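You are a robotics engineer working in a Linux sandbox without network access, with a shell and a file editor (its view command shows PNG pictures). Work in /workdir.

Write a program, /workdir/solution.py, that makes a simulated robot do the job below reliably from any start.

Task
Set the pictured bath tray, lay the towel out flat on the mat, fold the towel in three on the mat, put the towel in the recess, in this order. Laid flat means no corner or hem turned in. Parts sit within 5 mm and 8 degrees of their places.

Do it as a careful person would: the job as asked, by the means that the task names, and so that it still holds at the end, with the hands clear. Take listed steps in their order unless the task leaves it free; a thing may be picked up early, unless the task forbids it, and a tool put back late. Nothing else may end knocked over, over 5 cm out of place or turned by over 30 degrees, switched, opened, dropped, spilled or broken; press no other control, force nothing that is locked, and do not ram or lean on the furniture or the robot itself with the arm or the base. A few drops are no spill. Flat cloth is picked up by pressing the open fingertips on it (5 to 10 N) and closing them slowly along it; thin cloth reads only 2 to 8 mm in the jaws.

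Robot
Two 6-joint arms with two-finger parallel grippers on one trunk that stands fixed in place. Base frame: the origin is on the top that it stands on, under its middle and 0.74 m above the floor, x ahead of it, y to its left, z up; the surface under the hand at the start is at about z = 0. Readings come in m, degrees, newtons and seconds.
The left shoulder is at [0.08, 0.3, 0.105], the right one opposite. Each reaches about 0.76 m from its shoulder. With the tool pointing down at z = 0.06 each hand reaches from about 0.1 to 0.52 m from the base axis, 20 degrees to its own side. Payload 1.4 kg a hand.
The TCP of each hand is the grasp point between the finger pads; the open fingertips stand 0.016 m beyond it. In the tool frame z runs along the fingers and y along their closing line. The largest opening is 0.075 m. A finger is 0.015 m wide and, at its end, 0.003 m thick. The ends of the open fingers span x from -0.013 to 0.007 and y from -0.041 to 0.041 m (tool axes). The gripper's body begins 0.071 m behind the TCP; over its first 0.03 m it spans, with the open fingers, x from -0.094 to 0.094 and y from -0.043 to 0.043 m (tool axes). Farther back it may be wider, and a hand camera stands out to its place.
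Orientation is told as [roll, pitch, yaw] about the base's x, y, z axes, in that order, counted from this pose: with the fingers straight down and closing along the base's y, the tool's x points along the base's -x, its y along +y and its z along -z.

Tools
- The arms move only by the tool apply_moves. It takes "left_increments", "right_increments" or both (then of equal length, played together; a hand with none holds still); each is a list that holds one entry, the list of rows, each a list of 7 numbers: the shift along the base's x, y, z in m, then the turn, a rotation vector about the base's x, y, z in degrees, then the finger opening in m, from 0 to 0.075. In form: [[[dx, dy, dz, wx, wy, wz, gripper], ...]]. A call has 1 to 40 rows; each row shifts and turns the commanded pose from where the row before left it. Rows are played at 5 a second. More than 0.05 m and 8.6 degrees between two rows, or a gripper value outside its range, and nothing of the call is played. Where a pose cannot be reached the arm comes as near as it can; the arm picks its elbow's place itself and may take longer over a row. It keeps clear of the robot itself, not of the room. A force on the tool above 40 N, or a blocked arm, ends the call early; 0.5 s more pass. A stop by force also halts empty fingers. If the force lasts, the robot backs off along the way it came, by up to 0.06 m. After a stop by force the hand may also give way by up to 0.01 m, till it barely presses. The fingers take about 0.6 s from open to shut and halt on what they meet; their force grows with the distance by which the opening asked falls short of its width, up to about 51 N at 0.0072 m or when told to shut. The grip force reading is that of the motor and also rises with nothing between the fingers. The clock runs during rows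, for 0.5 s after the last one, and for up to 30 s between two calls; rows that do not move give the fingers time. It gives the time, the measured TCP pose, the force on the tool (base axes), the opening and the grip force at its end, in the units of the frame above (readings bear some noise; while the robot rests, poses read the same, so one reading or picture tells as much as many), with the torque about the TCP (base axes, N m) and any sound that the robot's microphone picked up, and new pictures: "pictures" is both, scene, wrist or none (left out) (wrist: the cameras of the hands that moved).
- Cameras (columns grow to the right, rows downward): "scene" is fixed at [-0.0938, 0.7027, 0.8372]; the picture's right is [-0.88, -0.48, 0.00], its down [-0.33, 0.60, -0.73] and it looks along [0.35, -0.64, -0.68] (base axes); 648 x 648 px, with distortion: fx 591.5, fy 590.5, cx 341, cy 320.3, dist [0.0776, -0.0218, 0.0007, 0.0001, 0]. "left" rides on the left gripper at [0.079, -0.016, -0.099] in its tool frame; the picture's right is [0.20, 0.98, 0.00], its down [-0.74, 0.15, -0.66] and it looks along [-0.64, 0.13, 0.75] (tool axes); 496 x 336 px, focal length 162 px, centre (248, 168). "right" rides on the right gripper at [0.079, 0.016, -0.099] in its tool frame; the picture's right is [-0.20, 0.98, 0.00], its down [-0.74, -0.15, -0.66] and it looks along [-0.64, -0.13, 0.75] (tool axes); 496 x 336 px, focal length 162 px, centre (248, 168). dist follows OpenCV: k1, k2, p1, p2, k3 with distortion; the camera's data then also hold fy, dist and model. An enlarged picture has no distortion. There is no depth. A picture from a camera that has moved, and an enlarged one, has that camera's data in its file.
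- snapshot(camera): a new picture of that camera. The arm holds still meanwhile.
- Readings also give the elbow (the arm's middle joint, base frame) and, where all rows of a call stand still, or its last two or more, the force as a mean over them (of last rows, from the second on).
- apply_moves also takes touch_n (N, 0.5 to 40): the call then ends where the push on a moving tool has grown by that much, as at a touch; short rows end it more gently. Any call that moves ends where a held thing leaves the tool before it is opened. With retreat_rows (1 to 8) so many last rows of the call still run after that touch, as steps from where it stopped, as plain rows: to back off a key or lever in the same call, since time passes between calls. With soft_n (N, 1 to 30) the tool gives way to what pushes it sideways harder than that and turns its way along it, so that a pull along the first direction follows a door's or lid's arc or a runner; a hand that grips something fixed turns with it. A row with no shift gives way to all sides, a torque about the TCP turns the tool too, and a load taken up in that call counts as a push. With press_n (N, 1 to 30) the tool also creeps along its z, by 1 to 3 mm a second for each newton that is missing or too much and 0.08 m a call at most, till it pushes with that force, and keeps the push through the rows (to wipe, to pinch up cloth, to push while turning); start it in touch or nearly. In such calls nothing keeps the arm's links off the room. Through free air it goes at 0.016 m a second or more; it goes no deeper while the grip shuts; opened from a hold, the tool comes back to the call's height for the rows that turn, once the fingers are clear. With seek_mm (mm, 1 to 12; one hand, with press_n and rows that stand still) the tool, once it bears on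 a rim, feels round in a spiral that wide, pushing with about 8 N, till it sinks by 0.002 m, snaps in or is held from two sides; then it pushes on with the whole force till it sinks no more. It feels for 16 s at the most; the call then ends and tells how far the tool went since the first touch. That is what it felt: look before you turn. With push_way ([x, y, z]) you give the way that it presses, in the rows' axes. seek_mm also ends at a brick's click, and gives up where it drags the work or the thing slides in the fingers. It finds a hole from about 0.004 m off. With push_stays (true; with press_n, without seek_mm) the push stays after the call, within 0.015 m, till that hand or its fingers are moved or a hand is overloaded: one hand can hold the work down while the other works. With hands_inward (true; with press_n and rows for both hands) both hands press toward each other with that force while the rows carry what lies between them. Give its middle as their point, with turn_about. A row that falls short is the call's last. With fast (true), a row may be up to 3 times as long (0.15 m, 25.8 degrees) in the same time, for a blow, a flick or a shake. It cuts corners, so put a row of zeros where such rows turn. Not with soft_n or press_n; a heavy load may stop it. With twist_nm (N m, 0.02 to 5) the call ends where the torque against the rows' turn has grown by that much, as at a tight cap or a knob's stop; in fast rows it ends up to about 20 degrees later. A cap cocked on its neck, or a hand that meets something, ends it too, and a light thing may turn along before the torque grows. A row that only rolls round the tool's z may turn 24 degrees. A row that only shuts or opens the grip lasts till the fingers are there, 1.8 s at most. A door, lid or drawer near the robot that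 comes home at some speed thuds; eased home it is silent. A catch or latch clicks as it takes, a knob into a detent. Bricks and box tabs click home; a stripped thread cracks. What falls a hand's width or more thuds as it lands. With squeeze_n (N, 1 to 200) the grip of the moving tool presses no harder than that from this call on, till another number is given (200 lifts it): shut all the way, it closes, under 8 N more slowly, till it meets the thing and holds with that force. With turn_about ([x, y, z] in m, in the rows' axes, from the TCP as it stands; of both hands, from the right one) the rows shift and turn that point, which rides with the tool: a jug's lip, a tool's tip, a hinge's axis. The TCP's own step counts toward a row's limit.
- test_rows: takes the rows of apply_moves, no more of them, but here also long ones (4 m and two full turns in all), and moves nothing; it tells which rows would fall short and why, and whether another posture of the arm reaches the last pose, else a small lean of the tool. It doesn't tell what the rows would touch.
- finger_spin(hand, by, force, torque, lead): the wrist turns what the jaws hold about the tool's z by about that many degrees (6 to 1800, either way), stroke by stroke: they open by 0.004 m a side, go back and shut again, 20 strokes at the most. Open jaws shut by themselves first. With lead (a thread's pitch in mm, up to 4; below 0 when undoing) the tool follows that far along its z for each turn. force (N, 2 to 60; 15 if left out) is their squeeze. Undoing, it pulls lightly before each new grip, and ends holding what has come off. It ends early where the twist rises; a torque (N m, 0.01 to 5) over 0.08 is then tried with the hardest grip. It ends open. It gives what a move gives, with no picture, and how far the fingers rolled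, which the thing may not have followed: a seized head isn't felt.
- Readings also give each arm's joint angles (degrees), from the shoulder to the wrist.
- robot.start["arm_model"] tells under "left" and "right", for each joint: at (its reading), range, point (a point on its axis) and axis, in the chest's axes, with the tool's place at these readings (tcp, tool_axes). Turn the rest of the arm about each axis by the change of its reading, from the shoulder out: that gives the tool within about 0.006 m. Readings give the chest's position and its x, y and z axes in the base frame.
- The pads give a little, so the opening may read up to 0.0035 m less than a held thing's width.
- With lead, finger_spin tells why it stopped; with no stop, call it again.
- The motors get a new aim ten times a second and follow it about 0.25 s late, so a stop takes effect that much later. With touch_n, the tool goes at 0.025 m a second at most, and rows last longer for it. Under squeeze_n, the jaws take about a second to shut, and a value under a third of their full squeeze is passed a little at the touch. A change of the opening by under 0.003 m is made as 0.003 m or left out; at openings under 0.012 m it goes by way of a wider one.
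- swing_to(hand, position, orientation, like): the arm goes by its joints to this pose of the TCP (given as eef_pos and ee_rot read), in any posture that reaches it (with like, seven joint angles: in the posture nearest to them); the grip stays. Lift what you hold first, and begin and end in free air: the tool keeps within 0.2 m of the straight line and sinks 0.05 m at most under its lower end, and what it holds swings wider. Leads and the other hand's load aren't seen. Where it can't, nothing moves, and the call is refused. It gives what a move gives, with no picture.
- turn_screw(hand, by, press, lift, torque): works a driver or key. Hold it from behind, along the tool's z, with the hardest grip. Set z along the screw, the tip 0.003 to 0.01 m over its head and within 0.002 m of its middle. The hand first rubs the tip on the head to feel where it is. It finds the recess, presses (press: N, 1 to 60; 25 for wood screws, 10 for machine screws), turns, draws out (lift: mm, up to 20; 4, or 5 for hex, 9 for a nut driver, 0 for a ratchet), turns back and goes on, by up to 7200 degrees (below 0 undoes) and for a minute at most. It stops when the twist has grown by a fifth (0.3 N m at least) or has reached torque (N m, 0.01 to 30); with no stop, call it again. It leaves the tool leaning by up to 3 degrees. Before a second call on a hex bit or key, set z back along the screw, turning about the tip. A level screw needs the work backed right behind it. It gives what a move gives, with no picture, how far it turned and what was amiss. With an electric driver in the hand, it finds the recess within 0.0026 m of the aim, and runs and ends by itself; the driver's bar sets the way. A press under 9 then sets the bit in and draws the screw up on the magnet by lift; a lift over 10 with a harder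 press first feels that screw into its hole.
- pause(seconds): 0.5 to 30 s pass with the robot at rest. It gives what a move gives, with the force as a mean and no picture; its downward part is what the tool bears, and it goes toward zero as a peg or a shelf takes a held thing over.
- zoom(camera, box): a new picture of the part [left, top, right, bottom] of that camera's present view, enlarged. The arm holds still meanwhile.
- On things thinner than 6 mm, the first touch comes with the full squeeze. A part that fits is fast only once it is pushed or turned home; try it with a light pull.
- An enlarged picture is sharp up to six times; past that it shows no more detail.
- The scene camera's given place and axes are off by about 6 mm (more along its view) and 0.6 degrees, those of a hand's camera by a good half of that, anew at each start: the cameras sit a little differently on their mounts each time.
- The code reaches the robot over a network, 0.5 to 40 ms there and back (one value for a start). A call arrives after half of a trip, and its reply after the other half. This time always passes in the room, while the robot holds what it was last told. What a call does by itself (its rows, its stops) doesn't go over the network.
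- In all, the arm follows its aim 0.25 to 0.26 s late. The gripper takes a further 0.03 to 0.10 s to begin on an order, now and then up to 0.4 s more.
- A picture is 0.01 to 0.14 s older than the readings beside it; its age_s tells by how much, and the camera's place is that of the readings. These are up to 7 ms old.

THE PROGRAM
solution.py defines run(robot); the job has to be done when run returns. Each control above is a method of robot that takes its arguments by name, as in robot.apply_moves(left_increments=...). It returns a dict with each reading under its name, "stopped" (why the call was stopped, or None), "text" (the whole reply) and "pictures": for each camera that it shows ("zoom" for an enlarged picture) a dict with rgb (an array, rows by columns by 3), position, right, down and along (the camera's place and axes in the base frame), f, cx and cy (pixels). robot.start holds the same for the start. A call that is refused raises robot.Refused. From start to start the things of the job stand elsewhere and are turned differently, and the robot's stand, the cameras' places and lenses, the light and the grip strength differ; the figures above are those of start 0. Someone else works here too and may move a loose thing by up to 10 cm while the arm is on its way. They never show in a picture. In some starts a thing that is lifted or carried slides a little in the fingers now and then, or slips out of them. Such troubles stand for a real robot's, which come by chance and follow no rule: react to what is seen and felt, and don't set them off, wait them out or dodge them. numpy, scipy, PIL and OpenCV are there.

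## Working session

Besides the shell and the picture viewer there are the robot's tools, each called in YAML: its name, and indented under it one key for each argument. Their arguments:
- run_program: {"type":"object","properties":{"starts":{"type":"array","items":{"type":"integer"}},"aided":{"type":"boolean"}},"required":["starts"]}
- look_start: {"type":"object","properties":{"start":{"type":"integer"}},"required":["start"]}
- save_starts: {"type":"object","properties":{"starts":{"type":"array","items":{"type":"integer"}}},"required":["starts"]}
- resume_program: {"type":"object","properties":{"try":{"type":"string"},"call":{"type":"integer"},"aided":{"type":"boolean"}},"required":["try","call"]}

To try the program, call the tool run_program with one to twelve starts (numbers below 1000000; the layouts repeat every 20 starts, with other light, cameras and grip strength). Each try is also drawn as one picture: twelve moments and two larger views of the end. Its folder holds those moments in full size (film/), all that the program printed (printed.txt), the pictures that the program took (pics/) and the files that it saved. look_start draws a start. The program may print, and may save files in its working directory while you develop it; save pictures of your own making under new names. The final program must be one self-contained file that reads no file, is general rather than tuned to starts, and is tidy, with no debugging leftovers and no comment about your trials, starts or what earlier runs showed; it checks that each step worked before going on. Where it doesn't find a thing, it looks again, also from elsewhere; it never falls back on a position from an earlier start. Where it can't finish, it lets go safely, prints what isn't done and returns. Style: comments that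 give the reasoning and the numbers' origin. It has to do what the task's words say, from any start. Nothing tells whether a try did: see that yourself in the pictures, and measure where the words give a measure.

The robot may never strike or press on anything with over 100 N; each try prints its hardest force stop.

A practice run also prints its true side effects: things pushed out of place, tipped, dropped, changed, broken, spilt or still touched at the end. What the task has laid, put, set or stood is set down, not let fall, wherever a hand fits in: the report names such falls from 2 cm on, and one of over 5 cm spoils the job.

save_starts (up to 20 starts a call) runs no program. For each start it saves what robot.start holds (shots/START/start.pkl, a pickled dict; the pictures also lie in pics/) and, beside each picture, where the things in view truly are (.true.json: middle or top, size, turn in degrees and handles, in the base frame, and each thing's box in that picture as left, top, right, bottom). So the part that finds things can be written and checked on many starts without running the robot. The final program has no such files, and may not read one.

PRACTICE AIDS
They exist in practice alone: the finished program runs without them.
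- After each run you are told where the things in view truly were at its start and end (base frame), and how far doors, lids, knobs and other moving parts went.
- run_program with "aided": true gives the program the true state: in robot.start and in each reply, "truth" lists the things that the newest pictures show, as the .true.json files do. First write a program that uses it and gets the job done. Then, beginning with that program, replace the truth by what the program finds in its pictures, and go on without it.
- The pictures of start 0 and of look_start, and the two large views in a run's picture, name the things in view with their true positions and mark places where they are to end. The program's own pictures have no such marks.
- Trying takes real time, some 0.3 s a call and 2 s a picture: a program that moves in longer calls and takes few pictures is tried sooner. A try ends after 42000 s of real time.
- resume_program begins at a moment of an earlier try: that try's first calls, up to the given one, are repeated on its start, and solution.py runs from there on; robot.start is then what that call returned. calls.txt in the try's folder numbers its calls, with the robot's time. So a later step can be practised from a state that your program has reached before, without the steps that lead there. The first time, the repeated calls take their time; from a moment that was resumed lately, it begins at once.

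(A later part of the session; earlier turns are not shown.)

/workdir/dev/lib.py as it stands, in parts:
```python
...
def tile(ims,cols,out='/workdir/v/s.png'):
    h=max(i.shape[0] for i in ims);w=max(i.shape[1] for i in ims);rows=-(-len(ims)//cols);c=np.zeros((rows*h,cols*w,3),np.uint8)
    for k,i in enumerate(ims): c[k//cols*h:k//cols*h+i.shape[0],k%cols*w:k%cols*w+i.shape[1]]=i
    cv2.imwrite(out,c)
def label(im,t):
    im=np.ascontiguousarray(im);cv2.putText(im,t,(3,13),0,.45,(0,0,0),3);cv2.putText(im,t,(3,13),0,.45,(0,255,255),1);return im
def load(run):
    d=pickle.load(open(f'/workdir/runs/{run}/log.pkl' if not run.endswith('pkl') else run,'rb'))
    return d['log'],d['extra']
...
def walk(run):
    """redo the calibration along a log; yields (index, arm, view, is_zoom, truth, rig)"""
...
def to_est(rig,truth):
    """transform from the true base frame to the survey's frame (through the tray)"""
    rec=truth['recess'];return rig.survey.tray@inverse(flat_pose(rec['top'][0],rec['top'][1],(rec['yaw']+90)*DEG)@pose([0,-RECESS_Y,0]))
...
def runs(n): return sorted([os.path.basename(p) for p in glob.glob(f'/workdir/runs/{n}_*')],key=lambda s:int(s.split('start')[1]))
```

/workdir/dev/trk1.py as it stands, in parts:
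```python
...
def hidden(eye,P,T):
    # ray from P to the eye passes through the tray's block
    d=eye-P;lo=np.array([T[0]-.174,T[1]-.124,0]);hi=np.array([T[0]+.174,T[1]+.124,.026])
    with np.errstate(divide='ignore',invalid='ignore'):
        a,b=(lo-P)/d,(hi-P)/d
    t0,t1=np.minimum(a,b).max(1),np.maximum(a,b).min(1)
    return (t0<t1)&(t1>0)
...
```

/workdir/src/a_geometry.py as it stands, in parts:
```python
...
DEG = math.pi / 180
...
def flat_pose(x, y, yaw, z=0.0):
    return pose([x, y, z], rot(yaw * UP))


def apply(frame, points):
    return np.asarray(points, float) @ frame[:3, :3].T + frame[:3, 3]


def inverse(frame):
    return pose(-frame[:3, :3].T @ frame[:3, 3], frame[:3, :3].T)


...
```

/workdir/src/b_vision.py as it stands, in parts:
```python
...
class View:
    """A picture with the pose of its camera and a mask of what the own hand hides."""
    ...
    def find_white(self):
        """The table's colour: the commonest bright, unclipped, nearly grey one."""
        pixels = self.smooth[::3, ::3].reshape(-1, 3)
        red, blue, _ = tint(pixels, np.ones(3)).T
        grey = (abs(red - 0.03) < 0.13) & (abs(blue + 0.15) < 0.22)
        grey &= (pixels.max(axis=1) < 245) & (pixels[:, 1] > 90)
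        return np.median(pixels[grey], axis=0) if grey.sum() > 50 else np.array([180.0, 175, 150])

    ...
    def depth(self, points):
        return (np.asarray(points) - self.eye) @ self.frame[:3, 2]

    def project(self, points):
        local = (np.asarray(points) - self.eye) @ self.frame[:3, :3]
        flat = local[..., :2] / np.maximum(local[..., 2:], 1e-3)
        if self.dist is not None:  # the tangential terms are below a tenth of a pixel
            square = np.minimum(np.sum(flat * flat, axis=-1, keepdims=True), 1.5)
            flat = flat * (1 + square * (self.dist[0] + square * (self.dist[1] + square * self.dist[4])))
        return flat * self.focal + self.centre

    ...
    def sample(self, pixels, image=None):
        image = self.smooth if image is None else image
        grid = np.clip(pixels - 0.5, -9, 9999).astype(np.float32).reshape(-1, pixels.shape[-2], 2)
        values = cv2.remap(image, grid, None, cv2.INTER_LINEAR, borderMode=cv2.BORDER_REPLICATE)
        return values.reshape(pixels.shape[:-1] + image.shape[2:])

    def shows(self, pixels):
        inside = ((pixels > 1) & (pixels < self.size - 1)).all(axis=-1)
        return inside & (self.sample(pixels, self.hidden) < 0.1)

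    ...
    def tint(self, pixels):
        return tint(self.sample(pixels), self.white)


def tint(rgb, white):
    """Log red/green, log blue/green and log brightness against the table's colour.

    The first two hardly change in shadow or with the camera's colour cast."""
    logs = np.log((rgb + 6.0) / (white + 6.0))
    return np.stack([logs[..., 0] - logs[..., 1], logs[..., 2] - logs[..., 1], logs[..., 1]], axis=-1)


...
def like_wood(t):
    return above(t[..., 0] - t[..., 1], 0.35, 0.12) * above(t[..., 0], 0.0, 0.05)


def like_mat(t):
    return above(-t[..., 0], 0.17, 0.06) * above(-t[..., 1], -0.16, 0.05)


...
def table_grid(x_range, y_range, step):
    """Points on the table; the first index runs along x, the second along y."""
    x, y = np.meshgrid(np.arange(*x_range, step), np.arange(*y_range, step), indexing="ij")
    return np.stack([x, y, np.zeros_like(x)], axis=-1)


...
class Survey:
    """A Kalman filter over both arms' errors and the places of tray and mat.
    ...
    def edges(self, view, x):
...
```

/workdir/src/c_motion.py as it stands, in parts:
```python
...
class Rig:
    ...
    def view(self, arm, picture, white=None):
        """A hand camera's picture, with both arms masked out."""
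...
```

```bash
cd /workdir/dev; cat > t6.py <<'E'
from lib import *
import lib
old=lib.fit_edges;ST=[]
def spy(model,prior,start=None,doubt=1.0):
    r=old(model,prior,start,doubt);ST.append((r[2],r[3],round(float(r[0]@np.linalg.inv(prior)@r[0]))));return r
lib.fit_edges=spy
for run in runs('007')+runs('008'):
    out=[];n=0
    for k,arm,v,z,truth,rig in walk(run):
        if arm is None or z: continue
        m=(inverse(rig.survey.tray)@rig.survey.mat)
        out.append(f"{arm.name[0]}{'+' if v.fitted else '-'}{ST[-1][1]}/{ST[-1][0]}:{ST[-1][2]}");n+=1
        if n==2: first=(m[:2,3]-[.005,.32])*1000
        if n==12:break
    print(run,first.round(0),((m[:2,3]-[.005,.32])*1000).round(1),' '.join(out));print('     ',np.degrees(rig.left.error[:6]).round(1),np.degrees(rig.right.error[:6]).round(1))
E
time python3 t6.py
```

```text
007_start0 [ 0. -0.] [ 0.2 -0. ] l+345/365:4 r+355/480:4 r+376/433:2 r+419/444:8 r+445/496:7 r+115/129:4 r+28/35:2 r+164/245:1 r+176/211:1 r+289/450:12 r+285/483:7 r+233/370:8
      [ 1.  -0.4  0.1  1.6  2.5  0.1] [ 0.3 -0.2  2.2  0.9  1.4 -4.4]
007_start2 [ 0. -0.] [-0.1 -0.4] l+377/392:2 r+385/489:1 r+332/356:1 r+356/418:2 r+454/535:3 r+96/122:1 r+176/211:3 r+168/197:1 r+196/232:1 r-20/24:1 r+145/151:1 r-0/0:0
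      [0.3 1.6 0.4 0.2 0.3 0.6] [-1.5 -0.   0.1 -0.1 -0.5  0.6]
007_start6 [ 0. -0.] [-0.  -0.3] l+419/444:1 r+377/511:1 r+346/371:2 r+382/419:2 r+439/504:2 r+91/128:3 r+204/232:3 r+228/328:13 r+112/131:0 r-0/0:0 r+29/38:0 r-6/8:0
      [ 0.2  0.2 -0.8  0.8  0.5 -0.1] [ 0.5  0.7  0.1 -1.6 -0.1  0.9]
007_start15 [ 0. -0.] [-0.1 -0.1] l+570/647:2 r+328/411:3 r+344/431:3 r+318/346:5 r+412/469:3 r+152/181:6 r+165/292:4 r+113/130:4 r+54/116:2 l+337/355:1 l+206/260:2 l+388/429:2
      [ 1.4  0.2 -1.4 -0.6  1.4  0.4] [-1.  -0.8  0.6  1.8  1.8 -3.3]
008_start0 [ 0. -0.] [ 0.2 -0.1] l+339/361:4 r+351/473:4 r+368/434:2 r+410/444:7 r+440/494:7 r+186/217:5 r+63/88:1 r+166/245:5 r+147/165:2 l+261/295:1 l+302/366:9 l+389/425:7
      [ 0.7  0.2 -0.9  1.6  2.5 -0.1] [-0.1 -0.4  1.4  1.1  1.4 -4.3]
008_start1 [-0. -0.] [-0.2 -0. ] l+473/504:5 r+337/419:1 r+315/409:3 r+331/388:1 r+346/395:3 r+125/227:2 r+150/173:2 r+79/86:1 r+39/89:1 l+336/358:5 l+299/341:5 l+366/449:5
      [-2.1 -1.   0.8  2.2 -1.7 -2. ] [ 1.  -1.   0.7  0.1  0.2  3. ]
008_start2 [ 0. -0.] [-0.1 -0.2] l+384/412:2 r+383/493:1 r+333/353:1 r+358/416:2 r+449/536:4 r+94/123:1 r+179/211:2 r+201/260:4 r+200/220:4 l+208/230:5 l+400/459:5 l+368/400:4
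      [-0.5 -1.4  0.4  1.4  0.9  1.6] [ 0.4  0.2  0.1  0.1 -0.2  0.7]
008_start3 [-0. -0.] [-0.  -0.1] l+409/460:3 r+299/458:2 r+338/402:1 r+430/446:7 r+396/462:5 r+76/103:4 r+94/102:1 r+273/370:5 r+200/238:24 l+279/301:1 l+252/294:5 l+457/503:16
      [ 1.3 -0.1 -1.   1.9  0.4  1.9] [-2.  -0.3  1.   3.3 -0.1  2.3]
008_start4 [-0. -0.] [-0.2 -0.2] l+418/458:1 r+378/498:4 r+349/366:3 r+359/395:1 r+443/515:3 r+92/125:3 r+196/226:4 r+221/312:11 r+119/139:4 l+268/299:1 l+346/386:3 l+305/366:3
      [-0.3 -0.6 -0.8 -1.6  0.5  2. ] [ 0.1  0.   0.6 -2.6  0.1  1.7]
008_start5 [ 0. -0.] [-0.  -0.3] l+408/450:1 r+385/512:1 r+388/404:3 r+355/403:3 r+402/513:3 r+97/124:2 r+165/203:3 r+204/244:3 r+154/186:1 l+260/289:1 l+367/400:4 l+384/514:4
      [ 0.9 -0.1 -1.5  0.1  0.3  0.6] [-1.1  0.2  0.7  1.5 -0.1 -2.6]
008_start6 [ 0. -0.] [-0.1 -0.3] l+413/430:1 r+371/510:1 r+340/370:2 r+377/418:2 r+441/506:2 r+90/125:3 r+200/231:3 r+235/326:13 r+113/132:0 l+290/317:3 l+355/391:3 l+322/363:9
      [-1.4 -0.5 -0.9  0.4 -0.5 -1.2] [ 1.   0.7  0.1 -1.7 -0.1  1. ]
008_start7 [ 1. -0.] [ 0.4 -0.2] l+350/373:2 r+201/486:5 r+363/390:37 r+349/422:19 r-446/518:64 r-157/517:79 r+398/451:34 r+104/236:20 r+222/280:11 r+163/255:20 r+48/74:1 l+273/303:1
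      [ 0.3  0.2 -0.2  0.5  1.3 -1.3] [ 0.5 -4.7  2.   0.9  0.5 -1.4]
008_start8 [16.  9.] [16.7  8.7] l-144/432:2 r+278/504:4 r+325/405:34 r+347/414:15 r-174/345:98 r-253/531:94 r-373/465:52 r-305/563:109
      [0. 0. 0. 0. 0. 0.] [ 0.6 -7.  -0.9  0.1  1.5 -1.5]
008_start9 [-0. -0.] [-0.1 -0. ] l+614/638:3 r+354/405:3 r+364/392:4 r+316/357:11 r+345/379:6 r+148/192:2 r+148/181:3 r+81/93:1 r+113/155:1 l+323/329:8 l+314/345:3 l+347/362:4
      [ 1.7 -0.6  0.5 -0.   1.1  3.6] [-1.2 -0.9  1.1  2.3  1.3 -1.1]
008_start10 [ 0. -0.] [ 0.1 -0.3] l+356/387:2 r+345/478:4 r+338/362:3 r+391/431:1 r+445/505:4 r+93/123:4 r+190/235:5 r+183/220:5 r+221/274:2 l+269/291:3 l+346/376:4 l+432/510:4
      [ 0.8 -0.7 -0.8  0.7  2.5  3.2] [-1.4 -0.6  0.8  1.1 -1.7  3.2]
008_start11 [ 1. -0.] [ 0.2 -0.1] l+408/450:4 r+309/476:5 r+371/399:3 r+380/426:3 r+450/505:6 r+88/124:3 r+168/229:4 r+232/261:5 r+274/345:3 l+252/282:2 l+331/382:4 l+363/417:2
      [ 0.3 -0.6 -0.5 -0.5  2.   3. ] [-0.9 -0.3  0.3  0.5 -0.5  2.5]
real	0m26.220s
user	0m26.131s
sys	0m0.102s
```

```bash
cd /workdir/dev; cat > t6.py <<'E'
from lib import *
import lib
old=Survey.fit_areas;ims=[]
def spy(s,view,prior):
    x=old(s,view,prior)
    t=tint(view.smooth,view.white);im=view.rgb[...,::-1].astype(np.float32)*.6
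    im[...,2]+=100*like_wood(t);im[...,0]+=150*like_mat(t);im=np.clip(im*(1-.7*view.hidden[...,None]),0,255).astype(np.uint8)
    for xx,col in((np.zeros(12),(0,255,255)),(x,(255,255,255))):
        _,f,_,_,_=s.edges(view,xx)
        for u,v in f(xx)[::2]:
            if 0<u<496 and 0<v<336: im[int(v),int(u)]=col
    ims.append(label(cv2.resize(im,None,fx=1.9,fy=1.9),run));return x
Survey.fit_areas=spy
for run in ['008_start7','008_start8']:
    n=0
    for k,arm,v,z,truth,rig in walk(run):
        if arm is None or z: continue
        n+=1
        if n==2:break
tile(ims,2)
E
time python3 t6.py
```

```text
real	0m2.775s
user	0m2.843s
sys	0m0.075s
```

View /workdir/v/s.png

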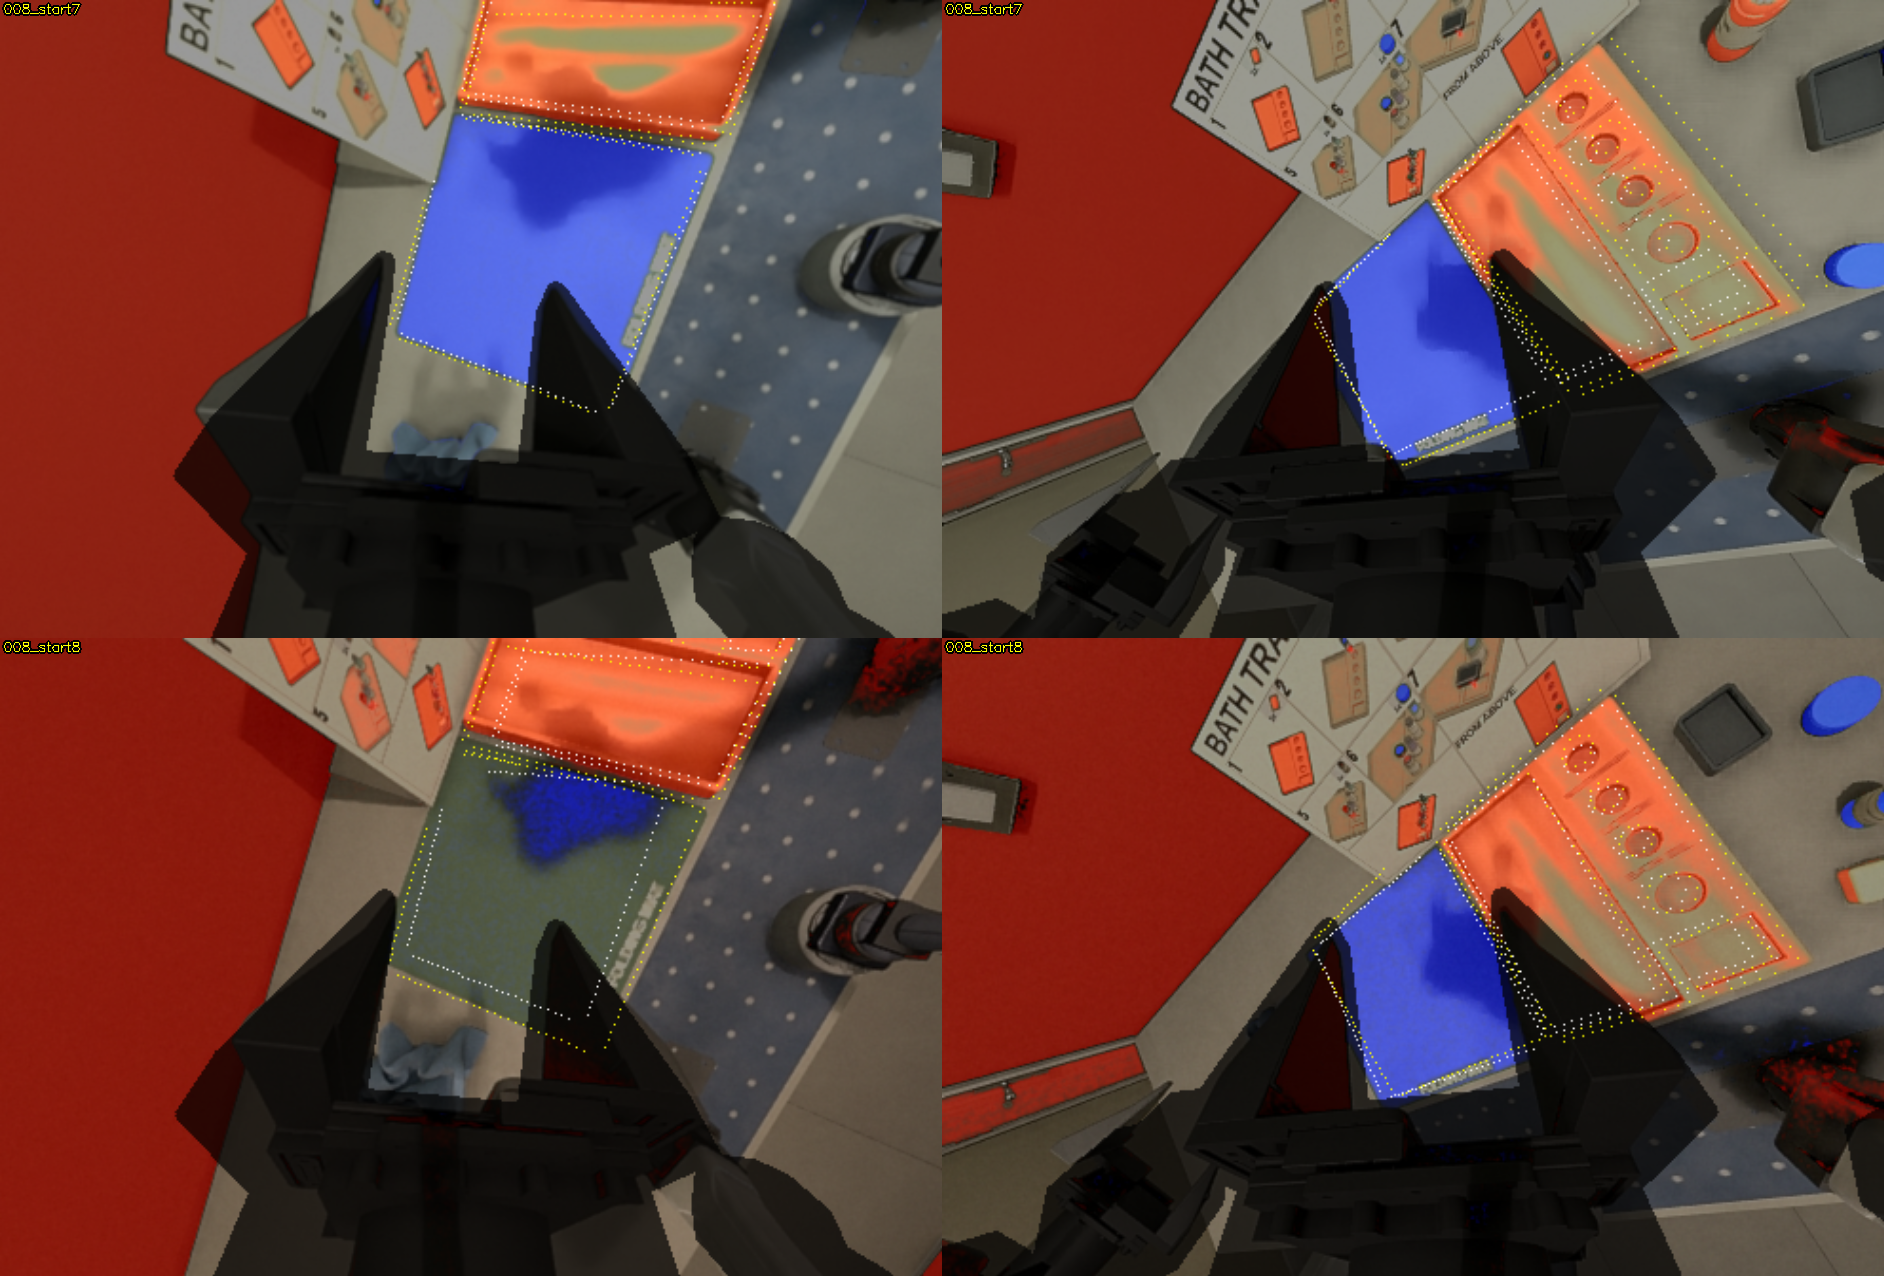

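```bash
cd /workdir/dev; cat > t6.py <<'E'
from lib import *
ims=[]
for run in ['008_start1','008_start3','008_start5','008_start10']:
    n=0
    for k,arm,v,z,truth,rig in walk(run):
        if arm is None or z: continue
        n+=1
        if 6<=n<=9: ims.append(label(v.rgb[...,::-1].copy(),f'{run} {k}'))
        if n==9:break
tile(ims,4)
E
time python3 t6.py
```

```text
real	0m6.445s
user	0m6.374s
sys	0m0.096s
```

View /workdir/v/s.png

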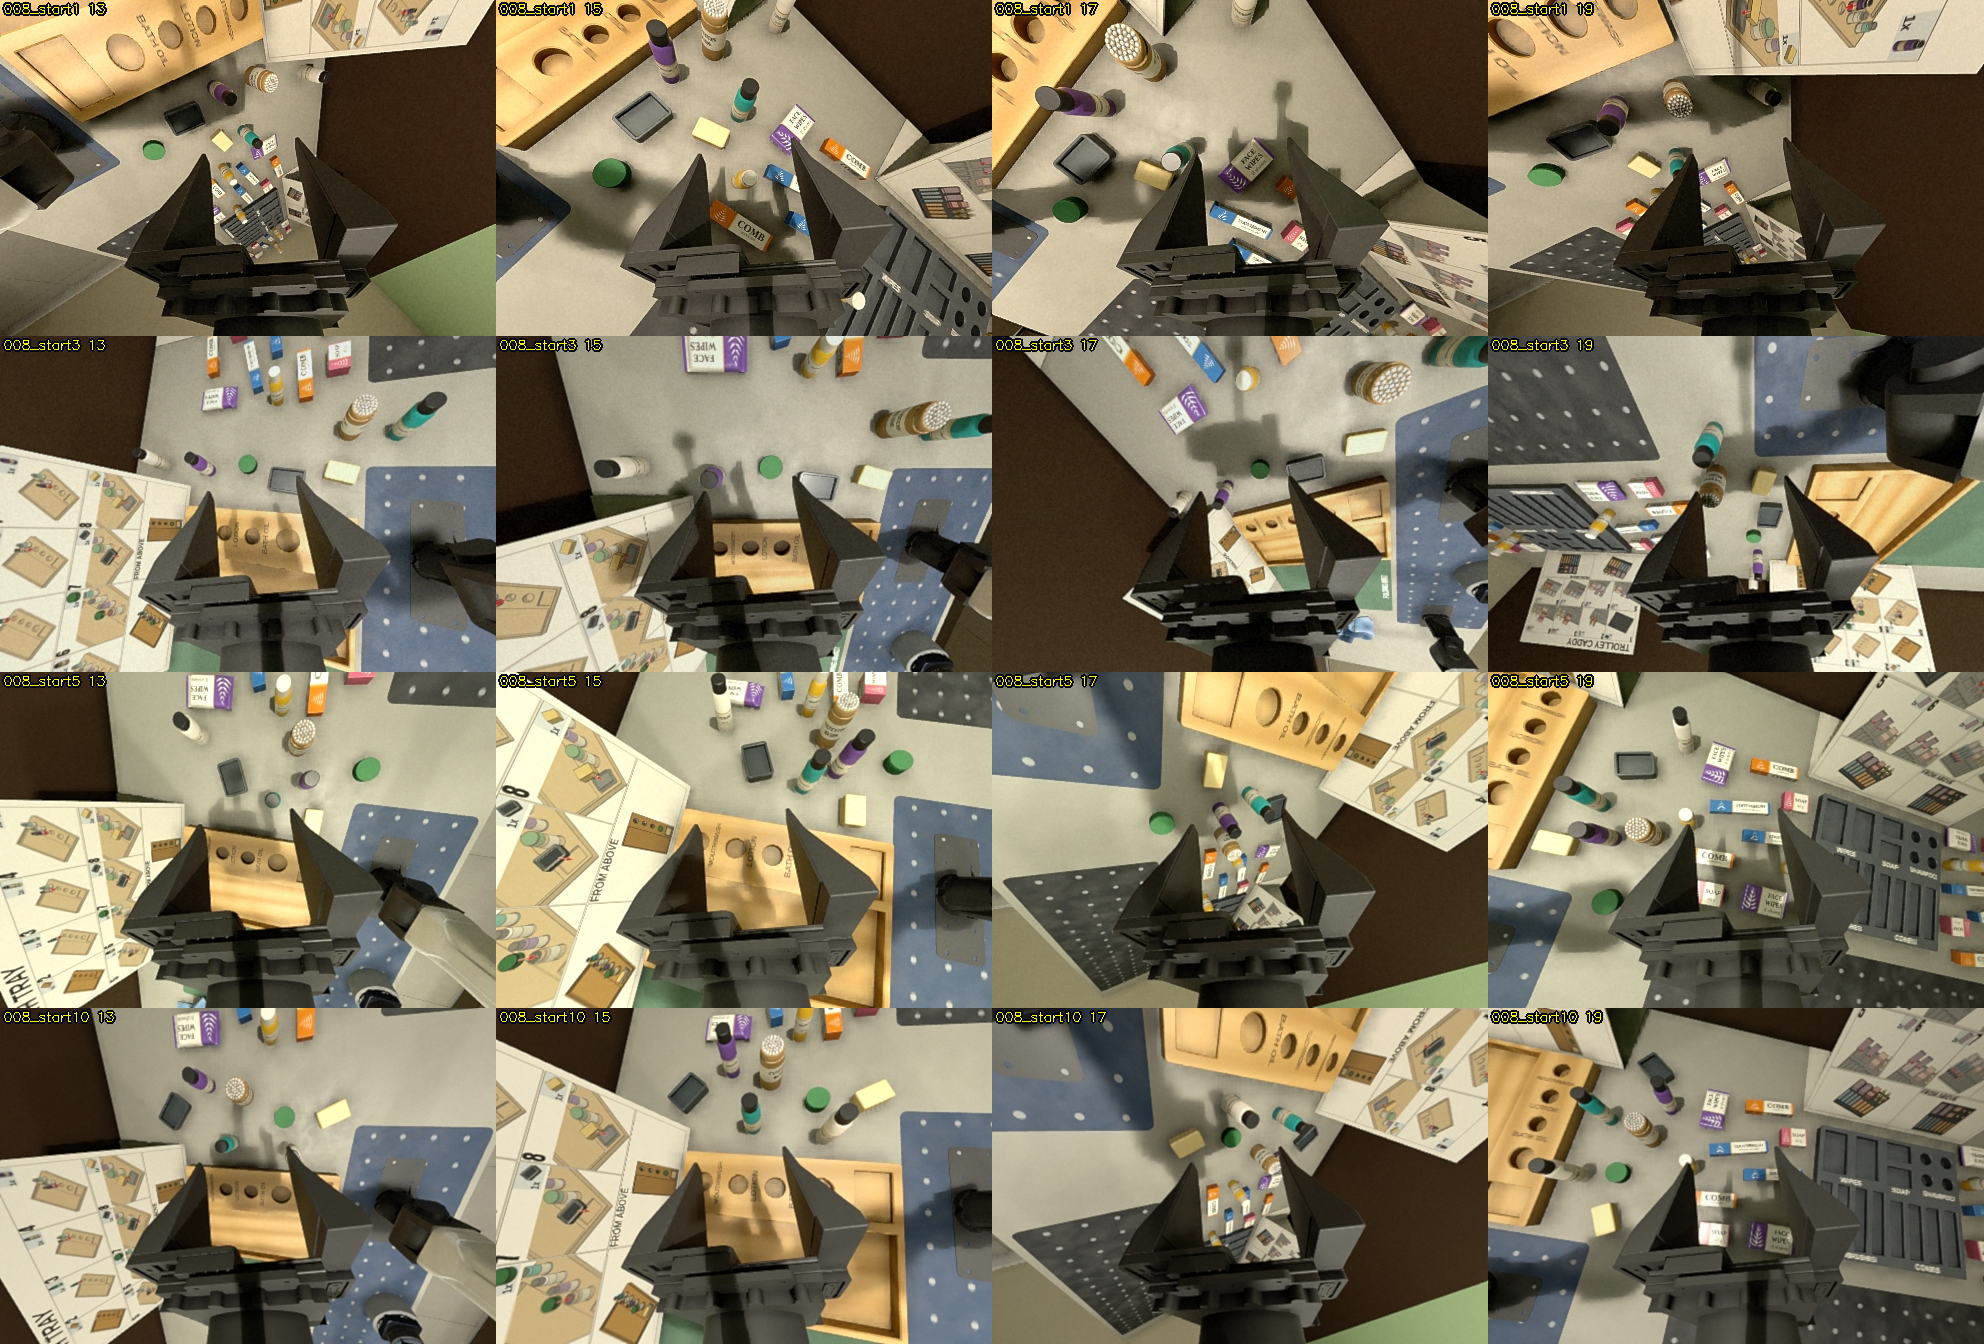

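```bash
cd /workdir/dev; cat > t6.py <<'E'
from lib import *
ims=[]
for run in ['007_start0','007_start6']:
    for k,arm,v,z,truth,rig in walk(run):
        if arm is rig.right and z: ims.append(label(v.rgb[...,::-1].copy(),f'{run} {k} {v.fitted} {v.rgb.shape}'))
print(len(ims));tile(ims[:16],4)
for n in ['mouthwash bottle','cotton bud tub','tub lid','soap dish','soap bar']: print(truth[n])
E
time python3 t6.py
```

```text
10
{'name': 'mouthwash bottle', 'centre': [0.104, -0.517, 0.044], 'size': [0.03, 0.03, 0.088], 'yaw': 13.0, 'tilt': 0, 'foot_top_z': [0.0, 0.088], 'seen': 46}
{'name': 'cotton bud tub', 'centre': [0.496, -0.438, 0.038], 'size': [0.04, 0.04, 0.076], 'yaw': -152.0, 'tilt': 0, 'foot_top_z': [0.0, 0.077], 'seen': 46}
{'name': 'tub lid', 'centre': [0.362, -0.542, 0.009], 'size': [0.041, 0.041, 0.018], 'yaw': 125.0, 'tilt': 0, 'foot_top_z': [0.0, 0.018], 'seen': 46}
{'name': 'soap dish', 'centre': [0.284, -0.425, 0.009], 'size': [0.072, 0.05, 0.018], 'yaw': -72.0, 'tilt': 0, 'foot_top_z': [0.0, 0.018], 'seen': 46}
{'name': 'soap bar', 'centre': [0.133, -0.581, 0.011], 'size': [0.055, 0.035, 0.021], 'yaw': -14.0, 'tilt': 0, 'foot_top_z': [0.0, 0.021], 'seen': 46}
real	0m4.491s
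user	0m4.499s
sys	0m0.058s
```

View /workdir/v/s.png

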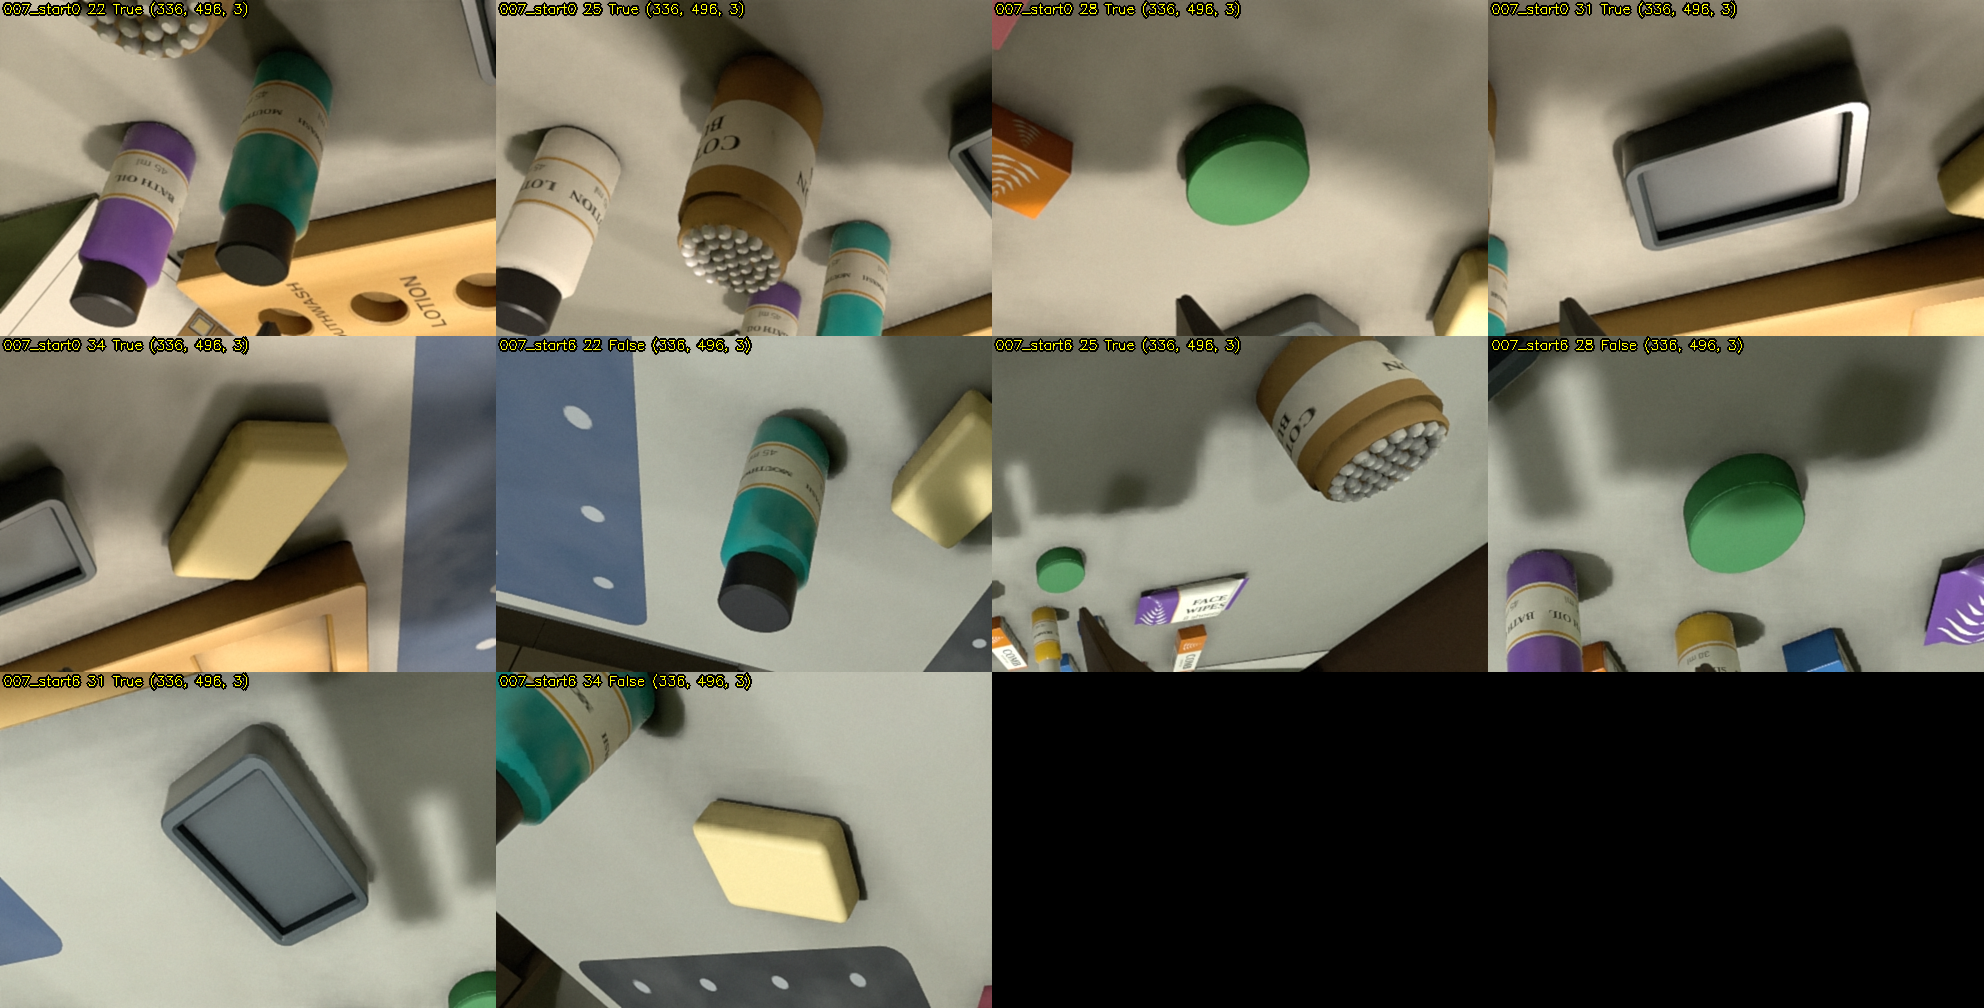

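```bash
cd /workdir/dev; cat > cache.py <<'E'
from lib import *
# cache of all wrist views with truth in the survey's frame
import copy
D={}
for run in runs('007')+runs('008'):
    out=[]
    for k,arm,v,z,truth,rig in walk(run):
        if arm is None: continue
        T=to_est(rig,truth) if 'recess' in truth else None
        things={n:T@flat_pose(t['centre'][0],t['centre'][1],t['yaw']*DEG,t['foot_top_z'][0]) for n,t in truth.items() if 'foot_top_z' in t and 'yaw' in t}
        v=copy.copy(v);v.smooth=None;v.hidden=v.hidden.astype(np.uint8)
        out.append(dict(k=k,arm=arm.name,view=v.__dict__,zoom=z,things=things,tray=rig.survey.tray,mat=rig.survey.mat))
        if k>(36 if run<'008' else 26):break
    D[run]=out
pickle.dump(D,open('views.pkl','wb'))
E
cat >> lib.py <<'E'
def cached():
    D=pickle.load(open('/workdir/dev/views.pkl','rb'))
    for run,L in D.items():
        for d in L:
            v=View.__new__(View);v.__dict__.update(d['view']);v.hidden=v.hidden.astype(np.float32);v.smooth=cv2.GaussianBlur(v.rgb.astype(np.float32),(0,0),.7);d['view']=v
        yield run,L
NAMES={'mouthwash':'mouthwash bottle','lotion':'lotion bottle','bath oil':'bath oil bottle','tub':'cotton bud tub','lid':'tub lid','dish':'soap dish','soap':'soap bar'}
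E
python3 cache.py; cat > t6.py <<'E'
from lib import *
for run,L in cached():
    print(run,end=' ')
    for d in L[:14]:
        v=d['view']
        if d['arm']!='right' or not v.fitted: continue
        g=apply(d['tray'],table_grid((-.15,.3),(-.38,-.14),.01).reshape(-1,3));px=v.project(g);ok=v.shows(px)&(v.depth(g)>.03)
        if ok.sum()<150: continue
        c=v.sample(px[ok]);b=np.argsort(c[:,1]);c=np.median(c[b[int(.5*len(b)):int(.85*len(b))]],axis=0);t=tint(c,np.ones(3));w=tint(v.find_white(),np.ones(3))
        print(f"{'z' if d['zoom'] else ''}{c[1]:.0f}/{t[0]*100:.0f}/{t[1]*100:.0f}({v.find_white()[1]:.0f}/{w[0]*100:.0f}/{w[1]*100:.0f})",end=' ')
    print()
E
python3 t6.py
```

```text
007_start0 173/6/-13(166/7/-15) 216/7/-12(180/9/-23) 165/6/-14(166/6/-14) 164/6/-14(169/7/-17) 179/5/-13(171/6/-15) 176/6/-14(179/3/-17) 156/6/-14(170/12/-23) 160/6/-14(143/7/-15) z155/7/-14(152/6/-14) 173/6/-14(157/7/-19) z170/6/-14(163/6/-14) 155/6/-14(147/6/-15) 
007_start2 202/1/-11(183/2/-14) 180/1/-12(197/2/-12) 169/0/-11(172/1/-11) 160/1/-11(160/5/-13) 173/1/-12(161/1/-16) 180/0/-11(156/0/-11) 180/0/-12(140/1/-13) z176/0/-12(172/0/-12) 
007_start6 179/-1/-9(169/1/-17) 180/-1/-9(194/7/-16) 167/-1/-9(166/0/-15) 177/-1/-8(175/0/-9) 162/-1/-9(163/5/-12) 178/-1/-9(177/-1/-10) 181/-1/-9(170/0/-12) 165/-1/-10(149/-1/-10) z168/-1/-10(156/-1/-11) 
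007_start15 197/9/-15(181/9/-16) 202/9/-16(186/9/-17) 206/9/-16(180/9/-18) 209/9/-15(194/9/-17) 178/8/-17(180/8/-17) 
008_start0 172/6/-13(165/7/-15) 217/6/-13(181/9/-24) 166/6/-14(166/6/-14) 165/6/-14(164/6/-15) 181/5/-14(174/6/-15) 176/6/-14(179/3/-18) 158/6/-13(155/6/-15) 
008_start1 166/7/-17(158/8/-18) 174/7/-18(170/7/-18) 163/7/-19(173/8/-17) 165/7/-18(151/8/-19) 177/7/-18(168/7/-18) 187/7/-17(169/7/-18) 164/7/-17(170/8/-17) 
008_start2 202/1/-11(183/2/-15) 180/1/-12(198/2/-12) 169/1/-11(173/1/-11) 160/1/-11(160/5/-13) 163/1/-11(161/1/-11) 178/0/-10(169/2/-11) 
008_start3 183/3/-12(176/4/-16) 211/3/-12(189/6/-24) 183/3/-13(180/3/-13) 180/3/-13(180/4/-14) 182/3/-12(172/4/-15) 174/3/-13(165/3/-13) 187/3/-13(171/3/-15) 
008_start4 175/2/-13(161/3/-18) 181/2/-14(197/6/-16) 160/2/-13(161/3/-13) 179/2/-14(183/4/-19) 158/3/-14(169/2/-13) 152/2/-14(149/3/-15) 
008_start5 189/3/-17(174/4/-20) 189/2/-18(188/5/-23) 190/3/-17(181/3/-19) 193/2/-18(190/3/-24) 180/3/-17(167/4/-23) 190/3/-17(164/2/-18) 
008_start6 178/-1/-9(169/1/-16) 180/-1/-9(194/7/-16) 168/-1/-10(166/0/-15) 177/-1/-8(175/0/-9) 162/-1/-9(163/5/-11) 178/-1/-9(177/-1/-9) 180/-1/-9(171/-0/-12) 
008_start7 216/3/-13(177/3/-14) 190/2/-13(203/4/-14) 181/2/-14(162/6/-21) 199/2/-13(149/3/-15) 188/2/-13(171/2/-14) 205/2/-13(174/2/-14) 188/2/-12(135/4/-22) 
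008_start8 184/9/-16(156/8/-17) 
008_start9 178/6/-16(169/7/-17) 184/6/-17(187/10/-16) 161/6/-17(166/8/-31) 170/6/-17(148/5/-20) 167/6/-16(156/6/-16) 155/6/-16(145/6/-17) 154/6/-16(151/7/-22) 
008_start10 180/4/-15(165/5/-14) 154/4/-15(171/6/-14) 173/4/-14(173/5/-14) 176/4/-15(178/9/-16) 165/4/-15(163/6/-18) 163/4/-14(150/4/-15) 
008_start11 203/7/-15(171/7/-16) 181/7/-16(180/9/-18) 203/7/-15(187/7/-17) 188/7/-16(181/8/-18) 176/7/-15(173/7/-15) 164/7/-16(163/7/-15) 
```

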